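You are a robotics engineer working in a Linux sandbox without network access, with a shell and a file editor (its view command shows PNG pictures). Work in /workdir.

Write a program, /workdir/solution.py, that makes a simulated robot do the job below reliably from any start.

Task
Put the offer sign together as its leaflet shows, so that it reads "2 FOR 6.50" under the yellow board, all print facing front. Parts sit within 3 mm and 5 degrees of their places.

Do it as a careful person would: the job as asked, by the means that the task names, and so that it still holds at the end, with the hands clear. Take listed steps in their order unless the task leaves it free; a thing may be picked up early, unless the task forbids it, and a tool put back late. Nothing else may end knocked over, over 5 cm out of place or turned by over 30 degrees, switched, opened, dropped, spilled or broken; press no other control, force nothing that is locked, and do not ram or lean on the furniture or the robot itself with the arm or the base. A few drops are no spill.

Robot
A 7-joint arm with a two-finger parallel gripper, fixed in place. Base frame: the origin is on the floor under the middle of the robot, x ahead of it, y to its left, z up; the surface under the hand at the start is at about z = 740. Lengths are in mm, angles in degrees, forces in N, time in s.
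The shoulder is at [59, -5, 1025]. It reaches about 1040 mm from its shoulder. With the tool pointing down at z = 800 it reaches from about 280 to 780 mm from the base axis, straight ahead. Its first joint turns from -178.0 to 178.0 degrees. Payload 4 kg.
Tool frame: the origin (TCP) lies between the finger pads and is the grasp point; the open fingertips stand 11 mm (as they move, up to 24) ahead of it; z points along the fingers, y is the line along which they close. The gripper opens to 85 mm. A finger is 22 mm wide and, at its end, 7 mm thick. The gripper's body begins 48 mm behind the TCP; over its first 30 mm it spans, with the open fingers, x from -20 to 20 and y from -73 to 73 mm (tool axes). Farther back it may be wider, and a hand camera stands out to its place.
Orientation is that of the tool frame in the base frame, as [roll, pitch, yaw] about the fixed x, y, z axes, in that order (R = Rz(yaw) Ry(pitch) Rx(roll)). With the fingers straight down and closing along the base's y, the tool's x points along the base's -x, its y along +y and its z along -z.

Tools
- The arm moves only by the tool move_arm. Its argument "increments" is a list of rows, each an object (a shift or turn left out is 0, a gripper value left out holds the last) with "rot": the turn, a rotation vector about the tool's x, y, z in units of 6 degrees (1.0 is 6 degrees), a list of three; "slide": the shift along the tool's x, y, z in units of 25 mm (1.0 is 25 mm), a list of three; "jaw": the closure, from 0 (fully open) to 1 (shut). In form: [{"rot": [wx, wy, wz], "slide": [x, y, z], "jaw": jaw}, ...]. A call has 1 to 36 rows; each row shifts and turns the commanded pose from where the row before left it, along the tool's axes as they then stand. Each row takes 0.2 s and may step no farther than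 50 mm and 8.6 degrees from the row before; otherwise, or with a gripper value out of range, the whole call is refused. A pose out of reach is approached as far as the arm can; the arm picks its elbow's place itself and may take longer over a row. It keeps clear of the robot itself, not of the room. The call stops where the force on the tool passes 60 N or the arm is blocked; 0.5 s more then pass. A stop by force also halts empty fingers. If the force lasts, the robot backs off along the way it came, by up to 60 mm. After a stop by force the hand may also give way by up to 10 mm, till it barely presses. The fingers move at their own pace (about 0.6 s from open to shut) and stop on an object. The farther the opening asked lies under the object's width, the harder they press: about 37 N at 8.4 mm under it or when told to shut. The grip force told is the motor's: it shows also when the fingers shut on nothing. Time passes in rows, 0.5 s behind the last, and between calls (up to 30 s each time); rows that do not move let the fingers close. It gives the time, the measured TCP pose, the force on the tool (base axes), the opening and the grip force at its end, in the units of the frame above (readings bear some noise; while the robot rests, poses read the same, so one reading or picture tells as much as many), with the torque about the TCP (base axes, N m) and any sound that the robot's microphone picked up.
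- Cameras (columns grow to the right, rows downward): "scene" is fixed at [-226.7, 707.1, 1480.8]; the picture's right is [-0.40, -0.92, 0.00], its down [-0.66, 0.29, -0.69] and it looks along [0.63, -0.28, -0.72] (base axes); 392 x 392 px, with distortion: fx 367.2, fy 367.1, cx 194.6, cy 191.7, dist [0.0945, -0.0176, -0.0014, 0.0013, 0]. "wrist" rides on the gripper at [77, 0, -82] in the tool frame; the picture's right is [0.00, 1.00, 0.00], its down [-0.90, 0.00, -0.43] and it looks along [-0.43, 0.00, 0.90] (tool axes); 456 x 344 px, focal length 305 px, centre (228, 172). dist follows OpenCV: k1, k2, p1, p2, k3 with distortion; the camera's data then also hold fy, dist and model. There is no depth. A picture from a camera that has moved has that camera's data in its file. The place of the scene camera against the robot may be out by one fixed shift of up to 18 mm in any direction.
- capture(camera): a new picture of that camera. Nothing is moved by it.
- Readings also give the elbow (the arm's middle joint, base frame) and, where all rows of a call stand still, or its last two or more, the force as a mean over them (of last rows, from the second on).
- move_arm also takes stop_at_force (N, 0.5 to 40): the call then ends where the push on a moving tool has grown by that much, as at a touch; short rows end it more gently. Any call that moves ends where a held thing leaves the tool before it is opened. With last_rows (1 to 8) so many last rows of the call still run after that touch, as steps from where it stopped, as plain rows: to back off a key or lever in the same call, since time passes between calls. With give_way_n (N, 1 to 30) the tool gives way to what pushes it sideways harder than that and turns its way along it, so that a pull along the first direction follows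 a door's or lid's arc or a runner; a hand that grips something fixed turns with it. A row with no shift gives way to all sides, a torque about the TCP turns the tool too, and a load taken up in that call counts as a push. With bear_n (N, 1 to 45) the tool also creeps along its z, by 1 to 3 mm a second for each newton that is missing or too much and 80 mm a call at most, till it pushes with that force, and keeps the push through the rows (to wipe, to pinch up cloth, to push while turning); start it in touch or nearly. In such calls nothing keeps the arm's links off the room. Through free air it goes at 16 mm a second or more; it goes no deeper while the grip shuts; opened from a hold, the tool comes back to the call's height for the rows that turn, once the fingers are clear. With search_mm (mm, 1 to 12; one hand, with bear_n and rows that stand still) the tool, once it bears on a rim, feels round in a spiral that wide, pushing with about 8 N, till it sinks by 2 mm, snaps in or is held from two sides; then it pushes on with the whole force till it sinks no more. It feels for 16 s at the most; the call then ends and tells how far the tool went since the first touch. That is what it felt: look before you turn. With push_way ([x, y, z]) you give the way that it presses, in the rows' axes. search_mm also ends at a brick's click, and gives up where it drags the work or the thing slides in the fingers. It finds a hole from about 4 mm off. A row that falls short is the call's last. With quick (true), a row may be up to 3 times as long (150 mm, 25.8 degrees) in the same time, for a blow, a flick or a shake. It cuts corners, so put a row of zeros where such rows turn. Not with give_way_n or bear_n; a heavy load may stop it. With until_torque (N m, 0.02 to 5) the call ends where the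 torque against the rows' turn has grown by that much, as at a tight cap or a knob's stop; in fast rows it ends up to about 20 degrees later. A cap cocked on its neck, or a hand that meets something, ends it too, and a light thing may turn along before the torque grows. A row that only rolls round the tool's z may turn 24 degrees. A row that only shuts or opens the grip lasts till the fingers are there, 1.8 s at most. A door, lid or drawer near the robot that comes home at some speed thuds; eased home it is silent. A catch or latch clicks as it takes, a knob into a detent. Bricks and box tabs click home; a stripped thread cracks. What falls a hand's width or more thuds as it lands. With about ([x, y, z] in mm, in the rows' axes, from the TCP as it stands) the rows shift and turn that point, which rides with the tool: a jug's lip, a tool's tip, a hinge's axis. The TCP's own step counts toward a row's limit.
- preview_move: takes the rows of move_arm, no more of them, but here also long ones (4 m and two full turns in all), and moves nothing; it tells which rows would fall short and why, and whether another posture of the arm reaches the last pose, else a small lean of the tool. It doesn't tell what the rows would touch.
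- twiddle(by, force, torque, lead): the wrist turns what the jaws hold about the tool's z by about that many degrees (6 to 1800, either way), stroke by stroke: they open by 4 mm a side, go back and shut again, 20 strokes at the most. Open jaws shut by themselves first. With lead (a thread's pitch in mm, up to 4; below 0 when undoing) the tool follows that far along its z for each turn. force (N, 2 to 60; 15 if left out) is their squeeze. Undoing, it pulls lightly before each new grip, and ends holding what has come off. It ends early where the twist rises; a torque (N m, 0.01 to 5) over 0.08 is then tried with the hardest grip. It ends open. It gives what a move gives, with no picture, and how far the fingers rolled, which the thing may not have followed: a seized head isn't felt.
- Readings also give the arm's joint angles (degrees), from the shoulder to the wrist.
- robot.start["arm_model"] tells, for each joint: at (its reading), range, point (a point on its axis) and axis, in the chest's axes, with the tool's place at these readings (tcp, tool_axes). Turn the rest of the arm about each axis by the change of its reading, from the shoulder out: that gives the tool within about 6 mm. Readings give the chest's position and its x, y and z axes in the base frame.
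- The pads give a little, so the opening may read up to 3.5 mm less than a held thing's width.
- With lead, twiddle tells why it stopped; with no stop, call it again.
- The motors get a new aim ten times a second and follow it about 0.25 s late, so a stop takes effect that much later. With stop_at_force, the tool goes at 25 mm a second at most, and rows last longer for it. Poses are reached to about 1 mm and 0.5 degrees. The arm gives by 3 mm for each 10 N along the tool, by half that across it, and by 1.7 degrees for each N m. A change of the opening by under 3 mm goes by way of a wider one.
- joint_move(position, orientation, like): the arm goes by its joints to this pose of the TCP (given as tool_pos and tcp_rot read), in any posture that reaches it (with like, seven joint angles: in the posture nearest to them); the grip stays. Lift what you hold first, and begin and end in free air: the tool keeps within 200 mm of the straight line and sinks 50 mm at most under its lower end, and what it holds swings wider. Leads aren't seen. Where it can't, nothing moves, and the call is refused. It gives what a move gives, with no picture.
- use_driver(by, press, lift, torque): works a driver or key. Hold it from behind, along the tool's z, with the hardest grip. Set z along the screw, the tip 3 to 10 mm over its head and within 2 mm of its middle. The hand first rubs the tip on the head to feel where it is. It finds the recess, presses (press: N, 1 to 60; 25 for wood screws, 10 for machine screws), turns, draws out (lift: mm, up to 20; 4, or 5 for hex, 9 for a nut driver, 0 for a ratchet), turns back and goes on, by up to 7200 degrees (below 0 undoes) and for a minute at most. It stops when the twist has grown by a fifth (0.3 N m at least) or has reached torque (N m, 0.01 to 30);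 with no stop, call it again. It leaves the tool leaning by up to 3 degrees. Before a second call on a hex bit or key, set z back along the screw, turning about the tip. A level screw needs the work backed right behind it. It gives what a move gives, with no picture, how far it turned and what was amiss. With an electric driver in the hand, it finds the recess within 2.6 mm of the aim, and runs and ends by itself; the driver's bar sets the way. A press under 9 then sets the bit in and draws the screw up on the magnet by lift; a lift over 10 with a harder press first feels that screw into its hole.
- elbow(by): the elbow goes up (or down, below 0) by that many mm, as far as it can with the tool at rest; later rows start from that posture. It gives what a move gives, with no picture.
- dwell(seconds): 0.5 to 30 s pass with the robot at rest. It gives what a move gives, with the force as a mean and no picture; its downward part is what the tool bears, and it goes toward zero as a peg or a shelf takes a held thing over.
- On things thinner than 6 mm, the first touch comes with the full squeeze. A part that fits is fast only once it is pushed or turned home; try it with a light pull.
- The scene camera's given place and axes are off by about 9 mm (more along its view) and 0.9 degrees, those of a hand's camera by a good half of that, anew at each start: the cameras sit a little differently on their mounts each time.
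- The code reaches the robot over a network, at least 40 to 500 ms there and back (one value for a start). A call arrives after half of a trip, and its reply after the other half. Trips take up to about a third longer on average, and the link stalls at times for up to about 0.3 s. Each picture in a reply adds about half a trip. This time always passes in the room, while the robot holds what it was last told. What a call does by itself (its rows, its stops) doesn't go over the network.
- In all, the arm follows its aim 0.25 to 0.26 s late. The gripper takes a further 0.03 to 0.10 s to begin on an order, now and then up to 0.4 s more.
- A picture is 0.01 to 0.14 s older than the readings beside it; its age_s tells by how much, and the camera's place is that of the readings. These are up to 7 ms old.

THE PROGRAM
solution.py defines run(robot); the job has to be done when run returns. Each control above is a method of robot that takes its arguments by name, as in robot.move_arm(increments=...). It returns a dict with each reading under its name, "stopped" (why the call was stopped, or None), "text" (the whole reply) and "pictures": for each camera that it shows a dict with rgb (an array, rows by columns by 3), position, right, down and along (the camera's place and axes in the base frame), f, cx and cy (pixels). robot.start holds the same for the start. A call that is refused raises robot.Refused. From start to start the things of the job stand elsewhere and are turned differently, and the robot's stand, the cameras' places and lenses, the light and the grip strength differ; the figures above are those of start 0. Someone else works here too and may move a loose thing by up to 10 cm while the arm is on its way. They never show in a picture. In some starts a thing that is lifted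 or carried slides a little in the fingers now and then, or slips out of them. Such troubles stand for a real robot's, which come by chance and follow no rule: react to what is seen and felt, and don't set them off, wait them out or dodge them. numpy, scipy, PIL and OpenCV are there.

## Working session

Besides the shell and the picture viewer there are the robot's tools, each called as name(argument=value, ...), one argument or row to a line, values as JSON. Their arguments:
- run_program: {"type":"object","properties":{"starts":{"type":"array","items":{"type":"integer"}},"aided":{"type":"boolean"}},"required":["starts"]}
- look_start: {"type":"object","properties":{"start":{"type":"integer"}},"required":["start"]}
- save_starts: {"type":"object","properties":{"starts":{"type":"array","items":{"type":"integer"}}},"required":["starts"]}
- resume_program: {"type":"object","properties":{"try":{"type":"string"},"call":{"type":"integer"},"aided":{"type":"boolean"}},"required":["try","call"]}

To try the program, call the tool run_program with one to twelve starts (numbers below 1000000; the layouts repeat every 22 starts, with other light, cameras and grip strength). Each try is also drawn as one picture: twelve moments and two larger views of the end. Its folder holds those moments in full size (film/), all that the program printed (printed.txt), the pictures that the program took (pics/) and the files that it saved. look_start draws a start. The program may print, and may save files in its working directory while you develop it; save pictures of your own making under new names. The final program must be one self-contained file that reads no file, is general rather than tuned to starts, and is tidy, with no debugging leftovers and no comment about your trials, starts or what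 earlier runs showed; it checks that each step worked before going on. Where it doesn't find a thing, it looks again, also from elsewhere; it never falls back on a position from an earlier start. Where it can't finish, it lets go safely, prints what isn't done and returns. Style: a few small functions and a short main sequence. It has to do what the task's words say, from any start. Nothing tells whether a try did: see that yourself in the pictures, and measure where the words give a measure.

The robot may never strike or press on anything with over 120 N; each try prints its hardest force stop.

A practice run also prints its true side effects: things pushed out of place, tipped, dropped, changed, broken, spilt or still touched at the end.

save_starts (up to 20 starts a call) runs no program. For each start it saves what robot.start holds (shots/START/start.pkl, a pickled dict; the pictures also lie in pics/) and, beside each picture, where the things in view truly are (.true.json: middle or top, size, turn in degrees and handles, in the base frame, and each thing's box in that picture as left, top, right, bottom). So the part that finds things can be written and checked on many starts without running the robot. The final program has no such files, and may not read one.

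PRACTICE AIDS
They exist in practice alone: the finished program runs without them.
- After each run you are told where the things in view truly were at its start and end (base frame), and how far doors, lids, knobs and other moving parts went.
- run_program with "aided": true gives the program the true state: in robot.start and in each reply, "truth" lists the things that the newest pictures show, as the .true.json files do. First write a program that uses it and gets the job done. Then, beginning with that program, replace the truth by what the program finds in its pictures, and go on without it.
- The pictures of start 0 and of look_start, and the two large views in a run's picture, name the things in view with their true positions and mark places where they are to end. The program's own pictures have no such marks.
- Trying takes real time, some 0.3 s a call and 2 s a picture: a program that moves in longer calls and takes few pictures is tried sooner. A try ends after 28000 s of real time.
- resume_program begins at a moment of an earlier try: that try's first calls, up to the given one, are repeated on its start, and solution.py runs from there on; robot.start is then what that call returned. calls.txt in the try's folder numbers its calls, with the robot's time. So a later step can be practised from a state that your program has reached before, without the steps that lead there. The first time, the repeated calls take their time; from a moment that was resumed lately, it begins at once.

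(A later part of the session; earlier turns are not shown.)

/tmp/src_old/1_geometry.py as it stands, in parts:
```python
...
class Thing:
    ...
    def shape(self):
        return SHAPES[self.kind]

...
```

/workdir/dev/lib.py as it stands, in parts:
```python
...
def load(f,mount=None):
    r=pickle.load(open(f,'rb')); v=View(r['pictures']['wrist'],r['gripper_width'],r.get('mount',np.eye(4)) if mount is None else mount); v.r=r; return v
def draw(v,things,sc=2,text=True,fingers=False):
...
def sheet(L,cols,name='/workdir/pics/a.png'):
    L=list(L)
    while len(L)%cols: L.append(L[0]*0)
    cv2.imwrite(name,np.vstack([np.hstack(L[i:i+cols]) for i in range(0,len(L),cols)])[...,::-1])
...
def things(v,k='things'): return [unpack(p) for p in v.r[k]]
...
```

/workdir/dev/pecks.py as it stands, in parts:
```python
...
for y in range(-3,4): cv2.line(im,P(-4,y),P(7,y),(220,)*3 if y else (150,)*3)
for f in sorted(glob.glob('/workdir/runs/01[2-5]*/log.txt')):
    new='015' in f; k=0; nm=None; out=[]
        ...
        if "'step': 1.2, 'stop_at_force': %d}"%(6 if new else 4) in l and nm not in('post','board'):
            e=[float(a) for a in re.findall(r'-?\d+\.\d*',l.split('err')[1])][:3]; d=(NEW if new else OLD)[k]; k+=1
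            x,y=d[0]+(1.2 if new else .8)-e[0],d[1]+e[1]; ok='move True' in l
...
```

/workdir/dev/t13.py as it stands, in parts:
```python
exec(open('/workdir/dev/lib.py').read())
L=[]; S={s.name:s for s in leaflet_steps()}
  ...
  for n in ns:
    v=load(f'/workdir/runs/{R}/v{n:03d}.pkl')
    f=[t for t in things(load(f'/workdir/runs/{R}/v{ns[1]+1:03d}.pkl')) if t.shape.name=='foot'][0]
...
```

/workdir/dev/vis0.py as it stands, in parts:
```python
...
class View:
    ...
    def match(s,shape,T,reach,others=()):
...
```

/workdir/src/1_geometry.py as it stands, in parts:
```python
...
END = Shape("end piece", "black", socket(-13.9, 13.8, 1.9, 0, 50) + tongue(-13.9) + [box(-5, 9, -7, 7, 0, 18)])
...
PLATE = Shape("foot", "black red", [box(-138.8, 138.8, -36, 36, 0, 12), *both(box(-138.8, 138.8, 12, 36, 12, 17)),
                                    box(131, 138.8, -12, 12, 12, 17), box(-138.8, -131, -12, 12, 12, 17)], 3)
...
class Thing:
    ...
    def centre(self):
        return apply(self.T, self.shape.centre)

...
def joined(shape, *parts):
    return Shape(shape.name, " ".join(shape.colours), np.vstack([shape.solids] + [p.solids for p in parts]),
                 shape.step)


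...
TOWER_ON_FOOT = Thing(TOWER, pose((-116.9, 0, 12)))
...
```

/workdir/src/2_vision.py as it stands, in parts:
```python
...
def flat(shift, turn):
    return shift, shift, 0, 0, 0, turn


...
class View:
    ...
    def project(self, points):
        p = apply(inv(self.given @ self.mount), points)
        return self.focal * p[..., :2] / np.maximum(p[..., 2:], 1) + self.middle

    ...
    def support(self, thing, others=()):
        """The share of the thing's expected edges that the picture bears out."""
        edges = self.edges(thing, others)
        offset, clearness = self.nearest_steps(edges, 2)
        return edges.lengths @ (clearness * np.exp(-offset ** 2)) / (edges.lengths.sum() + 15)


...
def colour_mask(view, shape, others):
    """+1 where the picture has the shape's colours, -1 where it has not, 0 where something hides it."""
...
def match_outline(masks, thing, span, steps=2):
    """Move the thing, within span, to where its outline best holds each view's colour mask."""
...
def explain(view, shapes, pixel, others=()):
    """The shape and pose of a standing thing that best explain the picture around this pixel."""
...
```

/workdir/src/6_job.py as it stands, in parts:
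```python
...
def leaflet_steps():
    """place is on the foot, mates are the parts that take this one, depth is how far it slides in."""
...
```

View /workdir/pics/a.png

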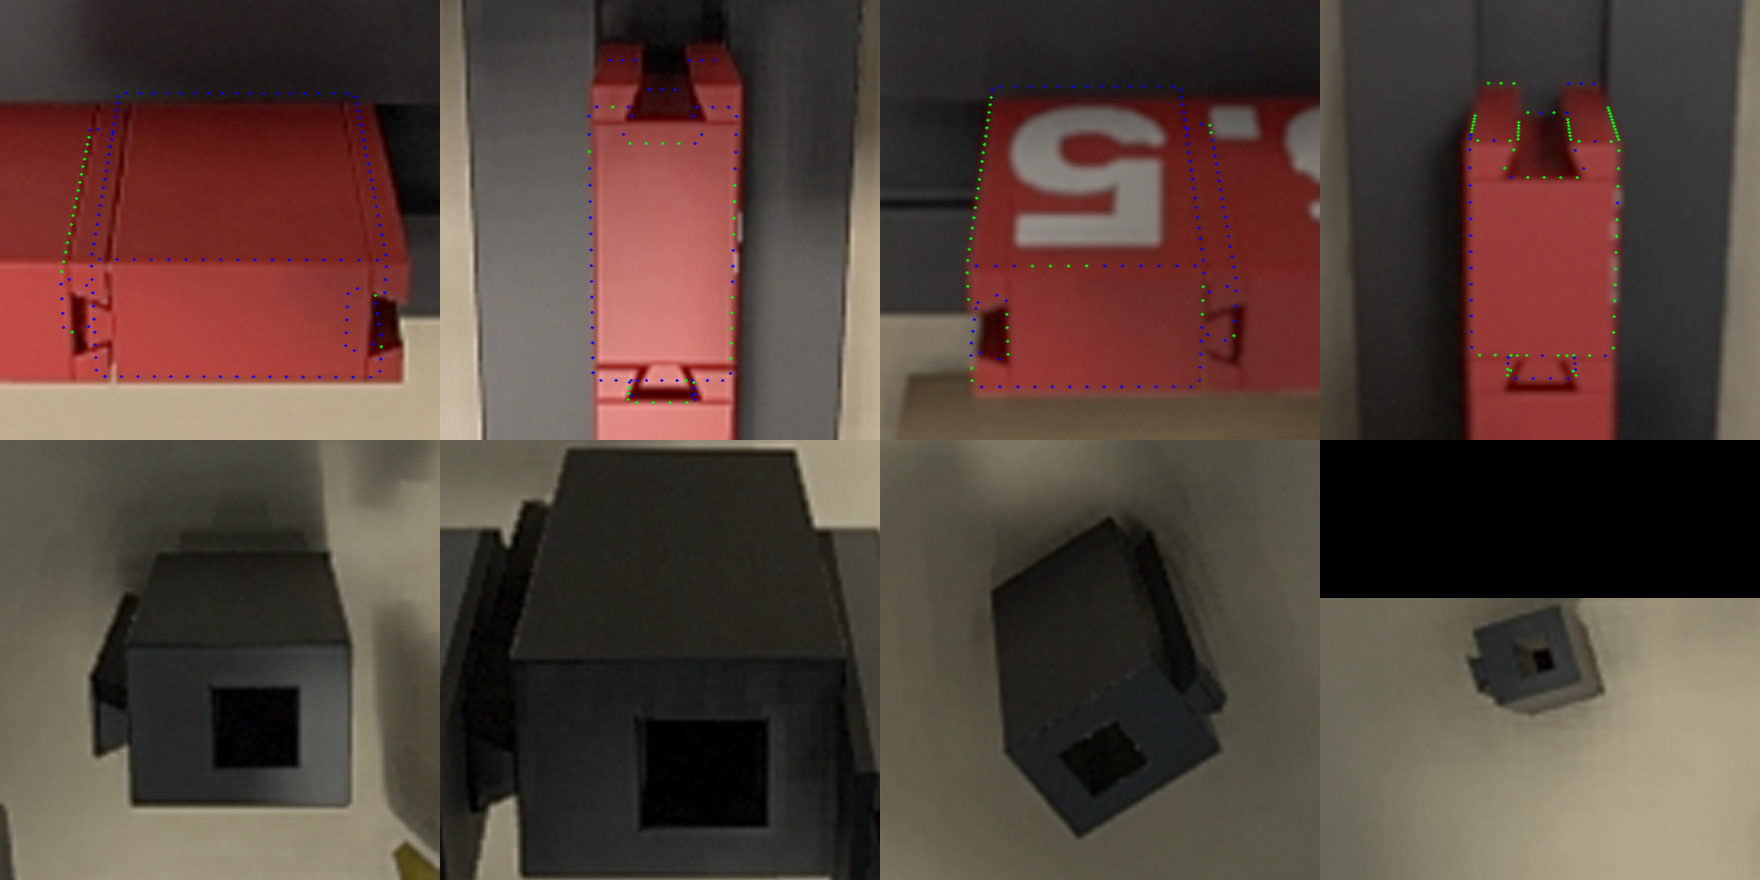

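```bash
cd /workdir; cat > dev/chk.py <<'EOF'
exec(open('/workdir/dev/lib.py').read())
import re
STEPS=list(leaflet_steps()); S={s.name:s for s in STEPS}
@lru_cache(None)
def sign_shape(name):
    k=[s.name for s in STEPS].index(name); return joined(PLATE,TOWER_ON_FOOT,*[Thing(s.shape,s.place) for s in STEPS[:k]])
def checks(pat='0[12][4-9]_* 021_*'):
    for R in sorted(sum([glob.glob('/workdir/runs/'+p) for p in pat.split()],[])):
        if not os.path.exists(R+'/log.txt'): continue
        pics=[]; seat=None
        for l in open(R+'/log.txt'):
            m=re.match(r'  \[pic (\d+)',l)
            if m: pics.append(int(m[1]))
            if 'PICKED' in l: seat=None
            if 'SEAT' in l: seat=np.array(re.findall(r'-?\d+\.\d*',l)[:3],float)
            m=re.match(r'  CHECK (.*?) (absent|\d\.\d\d.*)$',l)
            if m and m[1] in S: yield R,pics[-2:],m[1],m[2],seat
def setup(R,ns,name):
    views=[load(f'{R}/v{n:03d}.pkl') for n in ns]; T=things(views[1])
    sign=[t for t in T if t.shape.name=='foot'][0]; others=[t for t in T if t is not sign]
    return views,Thing(sign_shape(name),sign.T),others,S[name]
EOF
cat > dev/t14.py <<'EOF'
exec(open('/workdir/dev/chk.py').read())
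from collections import Counter
C=Counter()
for R,ns,name,res,seat in checks(): C[R[-12:-9],seat is not None and norm(seat)<8,res=='absent']+=1
print(sorted(C.items()))
v=load('/workdir/runs/024_start237/v061.pkl'); T=things(v); e=[t for t in T if t.shape is END][-1]; o=[t for t in T if t is not e]
print([(t.shape.name,t.centre.round(),round(t.score,2)) for t in T])
r=explain(v,[END],v.project(e.centre),o); m={v:colour_mask(v,END,o)}
print(r.score,v.support(r,o),match_outline(m,r,flat(0,0)).score)
sheet([draw(v,[r]),cv2.resize(np.uint8(np.dstack([m[v]*127+127]*3)),None,fx=2,fy=2)],2)
EOF
python3 dev/t14.py
```

```text
[(('015', False, False), 11), (('015', False, True), 14), (('015', np.True_, False), 35), (('015', np.True_, True), 2), (('018', False, True), 17), (('018', np.True_, False), 9), (('019', False, True), 15), (('019', np.True_, False), 23), (('021', False, True), 5), (('021', np.True_, False), 60), (('024', np.False_, True), 1), (('024', np.True_, False), 95), (('024', np.True_, True), 8)]
[('stand', array([371., 617., 782.]), np.float64(0.75)), ('leaflet', array([626., 664., 872.]), 0.0), ('rack', array([519., 447., 755.]), np.float64(0.69)), ('post', array([530., 423., 798.]), 0.0), ('post', array([508., 470., 798.]), 0.0), ('block', array([448., 317., 765.]), np.float64(0.83)), ('block', array([123., 466., 765.]), np.float64(0.8)), ('foot', array([332., 464., 771.]), 0.0), ('end piece', array([144., 609., 765.]), np.float64(0.64))]
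0.4335528056799989 0.6400663791942163 0.22703923216578153
```

View /workdir/pics/a.png

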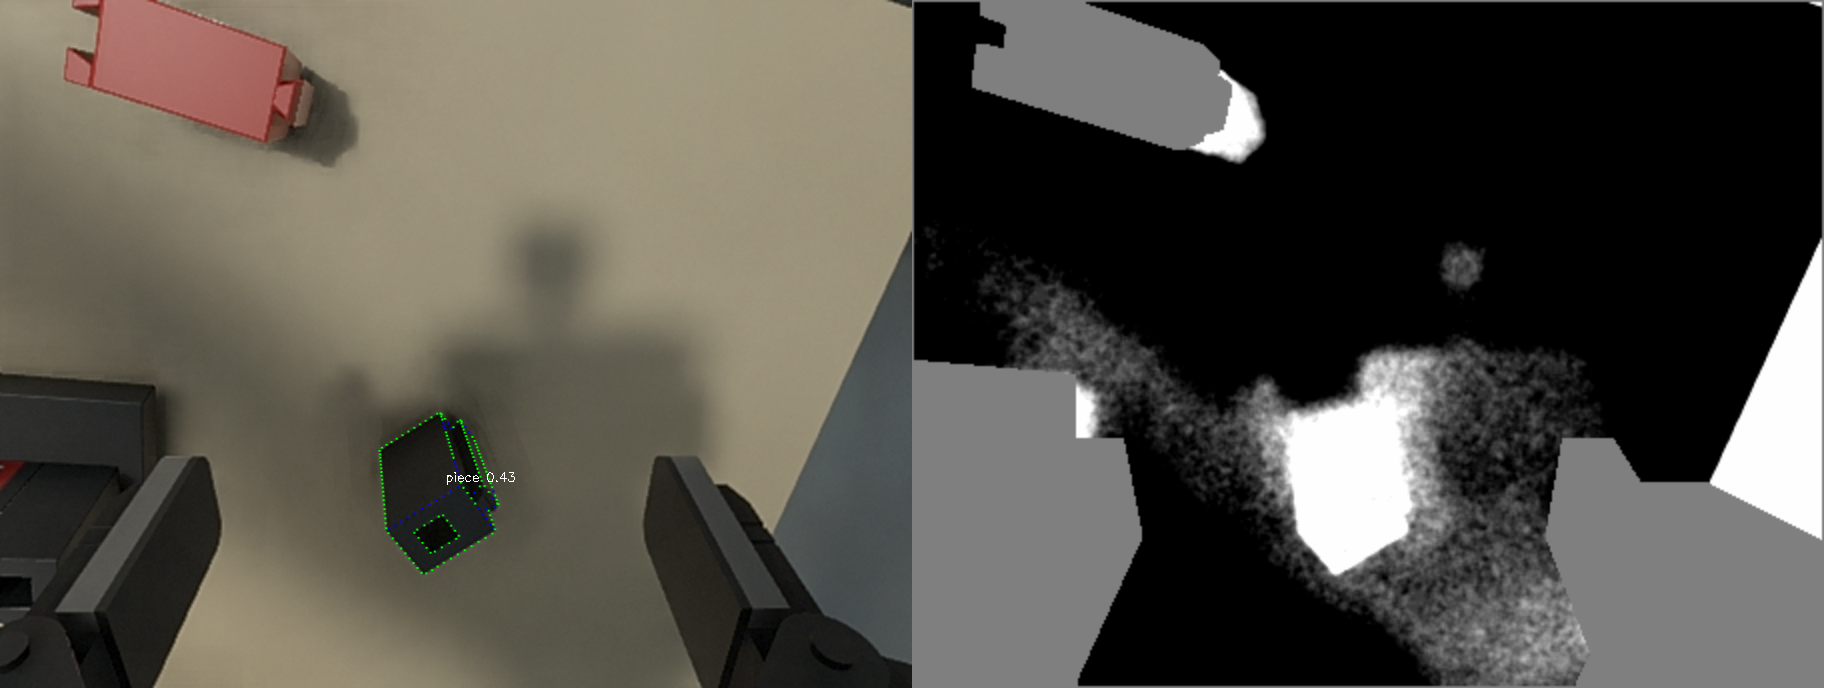

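```bash
cd /workdir && wc -l src/*.py && cat src/1_geometry.py src/2_vision.py
```

```text
  266 src/1_geometry.py
  310 src/2_vision.py
   51 src/3_print.py
  114 src/4_arm.py
  150 src/5_bench.py
  467 src/6_job.py
 1358 total
"""Put the offer sign together: "2 FOR 6.50", end piece, two posts, yellow board.

Things are found by fitting their known shapes to the hand camera's pictures. Each part is
measured again in the hand, lowered into its joint under a force stop, and checked in place.
Poses are 4 x 4 matrices in the base frame; lengths are in mm, angles in degrees.
"""
from collections import namedtuple
from dataclasses import dataclass, replace
from functools import cached_property, lru_cache, partial
from itertools import combinations, product

import cv2
import numpy as np
from numpy.linalg import inv, norm
from scipy.ndimage import maximum_filter
from scipy.spatial.transform import Rotation

TABLE = 740.0
OPEN = 85.0


class Trouble(Exception):
    """A step went wrong: look at the table again and retry."""


# ---------------------------------------------------------------- geometry

def pose(shift=(0, 0, 0), turn=(0, 0, 0)):
    T = np.eye(4)
    T[:3, :3] = Rotation.from_rotvec(turn, degrees=True).as_matrix()
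    T[:3, 3] = shift
    return T


def spin(yaw):
    return pose(turn=(0, 0, yaw))


def up(height):
    return pose((0, 0, height))


def apply(T, points):
    return np.asarray(points, float) @ T[:3, :3].T + T[:3, 3]


def turn_of(T):
    return Rotation.from_matrix(T[:3, :3]).as_rotvec(degrees=True)


def bearing(v):
    return np.degrees(np.arctan2(v[1], v[0]))


def wrap(angle):
    return (angle + 180) % 360 - 180


def unit(v):
    return v / norm(v)


def ramp(x, zero, one):
    return np.clip((x - zero) / (one - zero), 0, 1)


def nudges(frame, span, steps):
    """A grid of motions: shifts along and turns about the frame's axes, up to span each way."""
    steps = np.int32(np.greater(span, 0) * steps)
    grid = np.array(list(product(*[np.arange(-n, n + 1) * s / max(n, 1) for s, n in zip(span, steps)])))
    moves = np.tile(np.eye(4), (len(grid), 1, 1))
    moves[:, :3, :3] = Rotation.from_rotvec(grid[:, 3:], degrees=True).as_matrix()
    moves[:, :3, 3] = grid[:, :3]
    return frame @ moves @ inv(frame)


# A solid is convex and has eight corners: four below, four above.
FACES = np.array([(0, 1, 2, 3), (4, 5, 6, 7), (0, 1, 5, 4), (1, 2, 6, 5), (2, 3, 7, 6), (3, 0, 4, 7)])


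def rect(x0, x1, y0, y1):
    return [(x0, y0), (x1, y0), (x1, y1), (x0, y1)]


def prism(outline, z0, z1, top=None):
    return np.array([(x, y, z0) for x, y in outline] + [(x, y, z1) for x, y in top or outline], float)


def box(x0, x1, y0, y1, z0, z1):
    return prism(rect(x0, x1, y0, y1), z0, z1)


def both(solid):
    return [solid, solid * (1, -1, 1)]


def planes(solids):
    corners = solids[:, FACES]
    middle = corners.mean(2)
    normal = np.cross(corners[:, :, 2] - corners[:, :, 0], corners[:, :, 3] - corners[:, :, 1])
    outward = np.sign(((middle - solids.mean(1)[:, None]) * normal).sum(-1))
    normal *= (outward / norm(normal, axis=-1))[..., None]
    return normal, (normal * middle).sum(-1)


def heights(points, solids):
    """How far each point lies outside each face of each solid: faces x solids x points."""
    normal, offset = planes(solids)
    return normal.transpose(1, 0, 2) @ points.T - offset.T[..., None]


def distance(points, solids):
    return heights(points, solids).max(0).min(0)


def hidden(points, eye, solids):
    """Whether a solid lies between the eye and each point."""
    h = heights(np.vstack([points, eye]), solids) + 0.05
    a, b = h[..., :-1], h[..., -1:]
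    crossing = a / np.where(abs(a - b) < 1e-9, 1e-9, a - b)
    enter = np.where(a > 0, np.where(b > 0, 2, crossing), 0).max(0)
    leave = np.where((b > 0) & (a <= 0), crossing, 1).min(0)
    return (enter < leave).any(0)


class Shape:
    """A union of solids, with points spaced along its outer edges."""

    def __init__(self, name, colours, solids, step=2.5):
        self.name, self.colours, self.solids, self.step = name, colours.split(), np.array(solids), step
        low, high = self.solids.min((0, 1)), self.solids.max((0, 1))
        self.centre, self.size = (low + high) / 2, high - low
        rows = []
        for corners, normal in zip(self.solids, planes(self.solids)[0]):
            for i, j in combinations(range(6), 2):
                shared = sorted(set(FACES[i]) & set(FACES[j]))
                if shared:
                    a, b = corners[shared]
                    count = max(1, round(norm(b - a) / step))
                    rows += [(a + (b - a) * (k + 0.5) / count, unit(b - a), normal[i], normal[j])
                             for k in range(count)]
        point, along, n1, n2 = np.array(rows).transpose(1, 0, 2)
        outer = np.minimum(distance(point + 0.1 * n1 - 0.05 * n2, self.solids),
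                           distance(point + 0.1 * n2 - 0.05 * n1, self.solids)) > 0
        self.points, self.along = point[outer], along[outer]

    @cached_property
    def cloud(self):
        """Points scattered in and closely around the shape."""
        random = np.random.default_rng(0)
        points = random.choice(self.points, 400)
        points[:100] = (points[:100] + points[100:200]) / 2
        return points + random.normal(0, 2 + self.size.max() / 30, points.shape)


# ---------------------------------------------------------------- the kit
# In a part's own axes x runs along the sign to the right, -y is its front and z is up.

def tongue(x):
    return [prism([(x - 5.2, -5.5), (x, -3.4), (x, 3.4), (x - 5.2, 5.5)], 3, 47)]


def lips(x, z0, z1):
    return both(prism([(x - 5.5, 6.5), (x, 3.9), (x, 11), (x - 5.5, 11)], z0, z1))


def socket(x0, x1, middle, z0, z1):
    return [box(x0, middle - 5.35, -11, 11, z0, z1), box(middle + 5.35, x1, -11, 11, z0, z1),
            *both(box(middle - 5.35, middle + 5.35, 5.35, 11, z0, z1))]


def block(length):
    half = length / 2
    return Shape("block", "red", [box(-half, half - 5.5, -11, 11, 0, 50), *tongue(-half), *lips(half, 0, 50)])


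def fingertip(opening):
    return np.sqrt(57 ** 2 - (opening / 2 - 6) ** 2) - 33


@lru_cache(None)
def hand_shape(opening):
    """Fingers, links, wrist and camera in the tool frame."""
    half, tip = opening / 2, fingertip(opening)
    return Shape("hand", "black", [
        *both(box(-11.5, 11.5, half, half + 8, tip - 38, tip)),
        *both(prism(rect(-20, 20, half + 1, half + 33), tip - 50, tip - 16, rect(-14, 14, half + 4, half + 17))),
        *both(prism(rect(-20, 20, 0, 60 + half * 0.3), -78, tip - 50, rect(-20, 20, half * 0.7, half + 33))),
        box(-45, 45, -45, 45, -340, -78), box(50, 112, -25, 25, -125, -68)], 8)


FIGURE, POINTED, WORD = block(34), block(44), block(58)
BLOCKS = (FIGURE, POINTED, WORD)
SHAPE_OF = {"2": FIGURE, "5": FIGURE, "0": FIGURE, "3": FIGURE, "6.": POINTED, "8.": POINTED, "FOR": WORD}
END = Shape("end piece", "black", socket(-13.9, 13.8, 1.9, 0, 50) + tongue(-13.9) + [box(-5, 9, -7, 7, 0, 18)])
DOVETAILED = (*BLOCKS, END)
TOWER = Shape("tower", "black", socket(-14, 8.5, -2, 0, 50) + lips(14, 0, 50))
PLATE = Shape("foot", "black red", [box(-138.8, 138.8, -36, 36, 0, 12), *both(box(-138.8, 138.8, 12, 36, 12, 17)),
                                    box(131, 138.8, -12, 12, 12, 17), box(-138.8, -131, -12, 12, 12, 17)], 3)
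TENON = 9.8
POST = Shape("post", "white", [prism(rect(-4, 4, -4, 4), 0, 3, rect(-4.9, 4.9, -4.9, 4.9)),
                               box(-4.9, 4.9, -4.9, 4.9, 3, 30), box(-7, 7, -7, 7, 30, 42),
                               box(-7, 0, -7, 7, 42, 105), *both(box(0, 7, 1.85, 7, 42, 100)),
                               *both(prism(rect(0, 7, 1.85, 7), 100, 105, rect(0, 7, 3.9, 7)))], 1.8)
BOARD = Shape("board", "yellow", [box(-117.5, 117.5, -1.5, 1.5, 0, 78)], 3)
RACK = Shape("rack", "wood", [box(-45, 45, -25, 25, 0, 30)], 3)
STAND = Shape("stand", "wood yellow", [box(-80, 80, -30, 30, 0, 22)], 4)
LEAFLET = Shape("leaflet", "white", [prism(rect(-210, 210, -96.5, -90), 0, 265, rect(-210, 210, 90, 96.5))], 7)
DOWN = pose(turn=(180, 0, 0))
SQUARE_TURNS = [pose(turn=turn) for turn in Rotation.create_group("O").as_rotvec(degrees=True)]


@dataclass(eq=False)
class Thing:
    shape: Shape
    T: np.ndarray
    score: float = 0.0
    text: str = None

    @property
    def solids(self):
        return apply(self.T, self.shape.solids)

    @property
    def points(self):
        return apply(self.T, self.shape.points)

    @property
    def centre(self):
        return apply(self.T, self.shape.centre)

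    @property
    def height(self):
        return self.solids[..., 2].min() - TABLE

    @property
    def upright(self):
        return self.T[2, 2] > 0.9

    def moved(self, motion):
        return replace(self, T=motion @ self.T)

    def turned(self, turn):
        """The thing turned about its own centre, in its own axes."""
        return replace(self, T=self.T @ pose(self.shape.centre) @ turn @ pose(-self.shape.centre))


def joined(shape, *parts):
    return Shape(shape.name, " ".join(shape.colours), np.vstack([shape.solids] + [p.solids for p in parts]),
                 shape.step)


def on_table(shape, spot, turn):
    thing = Thing(shape, turn)
    return thing.moved(pose((*(spot[:2] - thing.centre[:2]), -thing.height)))


def hand_at(T, opening=OPEN):
    return Thing(hand_shape(round(min(opening, OPEN))), T)


TOWER_ON_FOOT = Thing(TOWER, pose((-116.9, 0, 12)))
BOARD_IN_STAND = Thing(BOARD, up(6))
POSTS_IN_RACK = [Thing(POST, pose((x, 0, 6), (0, 0, -90))) for x in (-26, 26)]
FOOT, FULL_STAND = joined(PLATE, TOWER_ON_FOOT), joined(STAND, BOARD_IN_STAND)

# ---------------------------------------------------------------- seeing

CAMERA = pose((77, 0, -81.6), (0, -25.5, 0)) @ spin(90)
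SURE, CERTAIN = 0.48, 0.62
Edges = namedtuple("Edges", "points pixels normals lengths")


def blur(image, sigma):
    return cv2.GaussianBlur(np.float32(image), (0, 0), sigma)


def leading(things, count):
    return sorted(things, key=lambda thing: -thing.score)[:count]


def best(things):
    return leading(things, 1)[0]


def flat(shift, turn):
    return shift, shift, 0, 0, 0, turn


def sample(image, pixels):
    return np.concatenate([cv2.remap(image, rows, None, cv2.INTER_LINEAR, borderMode=cv2.BORDER_REPLICATE)
                           for rows in np.array_split(np.float32(pixels), len(pixels) // 30000 + 1)])


class View:
    """A picture of the hand camera. mount is the camera's error on its mount."""

    def __init__(self, picture, opening, mount):
        self.image, self.mount = blur(picture["rgb"], 0.6), mount
        self.focal, self.middle = picture["f"], np.array([picture["cx"], picture["cy"]]) - 0.5
        axes = np.column_stack([picture["right"], picture["down"], picture["along"]])
        self.given = pose(picture["position"], turn_of(axes))
        self.tool = self.given @ inv(CAMERA)
        self.fingers = apply(self.tool, hand_shape(round(opening)).solids[:6])

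    @property
    def eye(self):
        return (self.given @ self.mount)[:3, 3]

    def project(self, points):
        p = apply(inv(self.given @ self.mount), points)
        return self.focal * p[..., :2] / np.maximum(p[..., 2:], 1) + self.middle

    def project_moved(self, moves, points):
        return self.project(points @ moves[:, :3, :3].transpose(0, 2, 1) + moves[:, None, :3, 3])

    def point_at(self, pixel, z):
        ray = (self.given @ self.mount)[:3, :3] @ np.append((pixel - self.middle) / self.focal, 1)
        return self.eye + ray * (z - self.eye[2]) / min(ray[2], -0.01)

    def cover(self, solids):
        """Mask of the pixels that these solids cover, slightly widened."""
        mask = np.zeros(self.image.shape[:2], np.uint8)
        for corners in self.project(solids):
            cv2.fillConvexPoly(mask, cv2.convexHull(np.int32(np.round(corners))), 1)
        return np.float32(cv2.dilate(mask, np.ones((5, 5))))

    @cached_property
    def free(self):
        free = 1 - self.cover(self.fingers)
        free[[0, -1]] = free[:, [0, -1]] = 0
        return free

    @cached_property
    def masks(self):
        """How much each pixel looks like each material, judged against the table's own colour."""
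        r, g, b = np.log(self.image + 8).transpose(2, 0, 1)
        beige = (abs(r - g - 0.1) < 0.17) & (abs(b - g + 0.25) < 0.19) & (g > np.percentile(g, 35))
        red, blue, light = (c - np.median(c[beige] if beige.any() else c) for c in (r - g, b - g, g))
        masks = {
            "red": ramp(red, 0.15, 0.4) * ramp(blue, -0.25, 0),
            "black": ramp(3 * blue - light, 0.5, 0.9) * ramp(light, -0.05, -0.25) * ramp(abs(red), 0.35, 0.22),
            "wood": ramp(red - blue, 0.06, 0.2) * ramp(red, 0.45, 0.35) * ramp(blue, -0.6, -0.4),
            "yellow": ramp(blue, -0.3, -0.6),
            "white": ramp(blue - red, 0.07, 0.17) * ramp(light, -0.8, -0.5),
            "table": ramp(abs(red) + abs(blue), 0.17, 0.08) * ramp(light, -1.1, -0.7)}
        return {name: np.float32(mask) * self.free for name, mask in masks.items()}

    @cached_property
    def edge_field(self):
        """Edge strength, as a vector at twice the angle of the edge's normal."""
        image = np.log(blur(self.image, 0.8) + 25)
        gy, gx = np.gradient(image, axis=(0, 1))
        xx, yy, xy = (gx * gx).sum(2), (gy * gy).sum(2), (gx * gy).sum(2)
        return blur(np.dstack([xx - yy, 2 * xy]) / (xx + yy + 0.05 ** 2)[..., None], 0.7)

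    def edges(self, thing, others=()):
        """The thing's edge points that this picture should show."""
        shape = thing.shape
        points = apply(thing.T, shape.points)
        pixels = self.project(points)
        along = self.project(apply(thing.T, shape.points + shape.along)) - pixels
        scale = norm(along, axis=1)
        seen = ((pixels > 4) & (pixels < np.array(self.image.shape[1::-1]) - 5)).all(1)
        seen &= scale * norm(points - self.eye, axis=1) > 0.2 * self.focal
        solids = np.concatenate([thing.solids, self.fingers] + [other.solids for other in others])
        seen[seen] = ~hidden(points[seen], self.eye, solids)
        in_shadow = points[:, 2] < TABLE + 1
        lengths = scale * shape.step * np.where(in_shadow, 0.4, 1)
        return Edges(shape.points[seen], pixels[seen],
                     along[seen, ::-1] * (-1, 1) / scale[seen, None], lengths[seen])

    def nearest_steps(self, edges, reach):
        """For each edge point: how far along its normal the picture has a step, and how clear it is."""
        if not len(edges.points):
            return np.zeros(0), np.zeros(0)
        offsets = np.arange(-reach - 1.5, reach + 1.6, 0.5)
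        across = edges.pixels[:, None] + offsets[:, None] * edges.normals[:, None]
        along = edges.normals[:, None, ::-1] * (-1, 1)
        colour = sum(sample(self.image, across + k * along) for k in (-1.5, -0.5, 0.5, 1.5)) / 4
        slope = norm(colour[:, 4:] + colour[:, 3:-1] - colour[:, 1:-3] - colour[:, :-4], axis=2) / 3
        left, mid, right, offsets = slope[:, :-2], slope[:, 1:-1], slope[:, 2:], offsets[3:-3]
        merit = ((mid >= left) & (mid > right)) * mid / (mid + 15) * np.exp(-(offsets / reach) ** 2)
        best = np.arange(len(merit)), merit.argmax(1)
        left, mid, right, found = left[best], mid[best], right[best], merit[best] > 0
        fine = found * 0.25 * (right - left) / np.maximum(2 * mid - left - right, 1e-3)
        return offsets[best[1]] + fine, found * mid ** 2 / (mid ** 2 + 16)

    def support(self, thing, others=()):
        """The share of the thing's expected edges that the picture bears out."""
        edges = self.edges(thing, others)
        offset, clearness = self.nearest_steps(edges, 2)
        return edges.lengths @ (clearness * np.exp(-offset ** 2)) / (edges.lengths.sum() + 15)


def fit(thing, views, frame, sigma, others=(), reaches=(3, 2, 2), mount_sigma=(0,) * 6):
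    """Move the thing (and the camera's mount) till its edges lie on those in the pictures."""
    sigma = np.diag(np.r_[sigma, mount_sigma])
    sigma = sigma[sigma.any(1)]
    mount, x, eye = views[0].mount, np.zeros(len(sigma)), np.eye(len(sigma))

    def posed(x):
        change = x @ sigma
        for view in views:
            view.mount = mount @ pose(change[6:9], change[9:])
        return thing.moved(frame @ pose(change[:3], change[3:6]) @ inv(frame))

    def across(x):
        T = posed(x).T
        return np.concatenate([(view.project(apply(T, e.points)) * e.normals).sum(1)
                               for view, e in zip(views, edges)])

    for reach in reaches:
        edges = [view.edges(posed(x), others) for view in views]
        offset, weight = np.hstack([view.nearest_steps(e, reach) for view, e in zip(views, edges)])
        weight *= np.concatenate([e.lengths for e in edges]) / 3
        slopes = (np.array([across(x + 0.01 * d) for d in eye]) - across(x)) / 0.01
        step = np.zeros(len(x))
        for scale in reach * np.array([0.7, 0.4, 0.25, 0.25]):
            weighted = slopes * weight / (1 + ((step @ slopes - offset) / scale) ** 2)
            step = np.linalg.solve(weighted @ slopes.T + eye, weighted @ offset - x)
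        x = x + step
    result = posed(x)
    result.score = min(view.support(result, others) for view in views)
    return result


def match_edges(view, thing, span, others, frame):
    """Move the thing, within span, to where its edges best meet those of the picture."""
    edges = view.edges(thing, others)
    if len(edges.points) < 10:
        return replace(thing, score=0.0)
    points, (nx, ny) = apply(thing.T, edges.points), edges.normals.T
    swing = np.radians(norm(points - frame[:3, 3], axis=1).mean())
    pixels = np.repeat([1, swing], 3) * span * view.focal / norm(points - view.eye, axis=1).mean()
    moves = nudges(frame, span, np.round(pixels / 2))
    strength = sample(view.edge_field, view.project_moved(moves, points))
    merit = (strength * np.c_[nx * nx - ny * ny, 2 * nx * ny]).sum(2) @ edges.lengths / edges.lengths.sum()
    return replace(thing.moved(moves[merit.argmax()]), score=merit.max())


def track(view, thing, span, others=(), frame=None):
    """Measure the thing's pose, which lies within span of where it is thought to be."""
    frame = pose(thing.centre) if frame is None else frame
    return best(fit(start, [view], frame, span, others)
                for start in (thing, match_edges(view, thing, span, others, frame)))


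def colour_mask(view, shape, others):
    """+1 where the picture has the shape's colours, -1 where it has not, 0 where something hides it."""
    mask = np.minimum(sum(view.masks[colour] for colour in shape.colours), 1)
    if shape in (*BLOCKS, BOARD):
        outlines, _ = cv2.findContours(np.uint8(mask > 0.5), cv2.RETR_EXTERNAL, cv2.CHAIN_APPROX_NONE)
        filled = cv2.drawContours(np.zeros_like(mask), outlines, -1, 1, cv2.FILLED)
        mask = np.maximum(mask, cv2.erode(filled, np.ones((3, 3))))
    return np.float32((2 * mask - 1) * view.free * np.prod([1 - view.cover(t.solids) for t in others], axis=0))


def match_outline(masks, thing, span, steps=2):
    """Move the thing, within span, to where its outline best holds each view's colour mask."""
    cloud, moves, merit = apply(thing.T, thing.shape.cloud), nudges(pose(thing.centre), span, steps), 0
    for view, mask in masks.items():
        inside = hidden(2 * cloud - view.eye, view.eye, thing.solids)
        weights = np.where(inside, 0.5 / max(inside.sum(), 1), -0.5 / max((~inside).sum(), 1))
        merit += sample(mask, view.project_moved(moves, cloud)) @ weights / len(masks)
    return replace(thing.moved(moves[merit.argmax()]), score=merit.max())


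def explain(view, shapes, pixel, others=()):
    """The shape and pose of a standing thing that best explain the picture around this pixel."""
    masks, guesses, size = {view: colour_mask(view, shapes[0], others)}, [], shapes[0].size.max()
    reach, steps, keep = (size * 0.45 - 10, 7, 2) if size > 80 else (8, 2, 12)
    for shape, yaw in product(shapes, range(0, 180, 15)):
        spot = view.point_at(pixel, TABLE + shape.centre[2])
        guess = match_outline(masks, on_table(shape, spot, spin(yaw)), flat(reach, 0), steps)
        guesses.append(match_outline(masks, guess, flat(reach / 4, 6 * (size > 80))))
    span = flat(7, 400 / size)
    guesses = [match_edges(view, match_outline(masks, guess, flat(reach / 10, 2)).turned(spin(yaw)), span, others,
                           pose(guess.centre)) for guess, yaw in product(leading(guesses, keep), (0, 180))]
    things = [fit(guess, [view], pose(guess.centre), span, others) for guess in leading(guesses, 5)]
    return best(replace(t, score=(t.score + match_outline(masks, t, flat(0, 0)).score) / 2) for t in things)


def settled(thing):
    """The thing resting squarely on the table."""
    axis = abs(thing.T[2, :3]).argmax()
    tilt = np.cross(thing.T[:3, axis], (0, 0, np.sign(thing.T[2, axis])))
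    tilt /= np.sinc(np.arcsin(norm(tilt)) / np.pi)
    return on_table(thing.shape, thing.centre, pose(turn=np.degrees(tilt)) @ thing.T)


def explain_fallen(masks, shape, spot, others):
    """The pose, any way up, of a thing near this spot that best explains several pictures."""
    def refined(guess, reaches):
        thing = fit(guess, views, pose(guess.centre), (5, 5, 5, 8, 8, 8), others, reaches)
        return replace(thing, score=np.mean([view.support(thing, others) for view in views]))

    views, reach = list(masks), shape.size.max() / 3.5
    turns = Rotation.random(400, random_state=0).as_rotvec(degrees=True)
    guesses = [match_outline(masks, Thing(shape, pose(spot, turn) @ pose(-shape.centre)), (reach, reach, 16, 0, 0, 0))
               for turn in turns]
    for share, keep in (1, 40), (0.7, 20), (0.5, 10), (0.3, 6), (0.15, 4):
        span = share * np.repeat([reach / 3, 12], 3)
        guesses = [match_outline(masks, guess, span, 1) for guess in leading(guesses, keep)]
    alike = [turn for turn in SQUARE_TURNS if np.allclose(abs(turn[:3, :3]) @ shape.size, shape.size, atol=14)]
    things = [refined(match_outline(masks, guess.turned(turn), (2, 2, 2, 3, 3, 3), 1), (6, 4, 3, 2))
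              for guess, turn in product([*guesses, settled(guesses[0])], alike)]
    for jolts in np.random.default_rng(0).normal(0, np.repeat([2, 250 / shape.size.max()], 3), (3, 12, 6)):
        starts = [*alike, *[pose(jolt[:3], jolt[3:]) for jolt in jolts]]
        things += [refined(best(things).turned(turn), (3, 3, 2)) for turn in starts]
    return best(things)


def patches(masks, shape, near):
    """Places where the views agree on the shape's colour, the likeliest first."""
    grid = np.mgrid[-360:361:5, -360:361:5, 3:132:8].T + (*near[:2], TABLE)
    votes = np.array([[sample(mask, view.project(level)) for level in grid] for view, mask in masks.items()])
    filled = np.maximum(votes.sum(0) / (abs(votes).sum(0) + 1), 0)
    sigma = np.median(shape.size) / 15
    blobs = np.array([blur(level, sigma) - blur(level, 4 * sigma) for level in filled])
    blobs /= 1 + (norm((grid - near)[..., :2], axis=-1) / 200) ** 2
    peaks = (blobs == maximum_filter(blobs, (21, 13, 13))) & (blobs > 0.08)
    return grid[peaks][np.argsort(-blobs[peaks])]


def detect(view, shapes, others=()):
    """Everything in the picture that might have one of these shapes, apart from the other things."""
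    mask = np.maximum(colour_mask(view, shapes[0], others), 0)
    size = np.sqrt(np.prod(np.sort(shapes[0].size)[1:]))
    sigma = size / 3.5 * view.focal / (view.eye[2] - TABLE)
    blobs = blur(mask, sigma) - 0.8 * blur(mask, 2 * sigma)
    peaks = (blobs == maximum_filter(blobs, int(2 * sigma) + 1)) & (blobs > 0.08)
    peaks &= blur(view.masks["table"], 2.5 * sigma) > 0.25
    pixels = sorted(np.argwhere(peaks), key=lambda p: -blobs[tuple(p)])[:10 if size < 60 else 4]
    return [explain(view, shapes, pixel[::-1], others) for pixel in pixels]


def find_leaflet(views, guess):
    """The leaflet is white paper with bare table in front of it and at both sides."""
    x, y = np.mgrid[-260:261:20, -138:0:12].reshape(2, -1)
    paper = (abs(x) < 210) & (y > -96.5)
    points = np.c_[x, y, paper * (y + 96.5) * 1.42]
    for share in (1, 0.2, 0.05):
        moves = nudges(guess, np.array([240, 150, 0, 0, 0, 35]) * share, 7)
        merit = sum(sample(view.masks["white"] - view.masks["table"],
                           view.project_moved(moves, apply(guess, points))) for view in views)
        guess = moves[(np.clip(merit, -1, 1) @ (paper - paper.mean())).argmax()] @ guess
    return Thing(LEAFLET, guess)


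def find(views, shapes, count, others, heading=(0, 0, 0)):
    """Up to count things of these shapes, each taken from the picture that shows it best."""
    found, guesses = [], [(thing.score + 0.3 * sample(view.free, view.project(thing.points)[None]).mean(), thing)
                          for view in views for thing in detect(view, shapes, others)
                          if thing.score > SURE and thing.T[:3, 0] @ heading >= 0]
    for _, thing in sorted(guesses, key=lambda guess: -guess[0]):
        points = np.vstack([thing.points, (thing.points + thing.centre) / 2])
        if all((distance(points, other.solids) < 0).mean() < 0.03 for other in others + found):
            found.append(thing)
    return found[:count]


def fit_mount(views, foot, others):
    """Fit the foot and the camera's mount together, from pictures that show the whole foot."""
    seen = []
    for view in views:
        view.mount, guess, masks = pose(), foot, {view: colour_mask(view, foot.shape, ())}
        for span in (24, 8):
            guess = match_outline(masks, guess, (span, span, span / 2, 0, 0, span / 8), 3)
        seen.append(track(view, guess, (5, 5, 9, 0, 0, 1.5), others))
    terms = np.vstack([np.c_[np.eye(3)[:, :2], -view.given[:3, :3]] for view in views])
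    answer = np.linalg.lstsq(terms, np.concatenate([t.centre - foot.centre for t in seen]), rcond=None)[0]
    for view in views:
        view.mount = pose(answer[2:])
    foot = on_table(foot.shape, foot.centre[:2] + answer[:2], spin(bearing(sum(t.T[:, 0] for t in seen))))
    return fit(foot, views, foot.T, flat(9, 2), others, (6, 5, 4, 3), (9, 9, 9, 0.6, 0.6, 0.6)), views[0].mount
```

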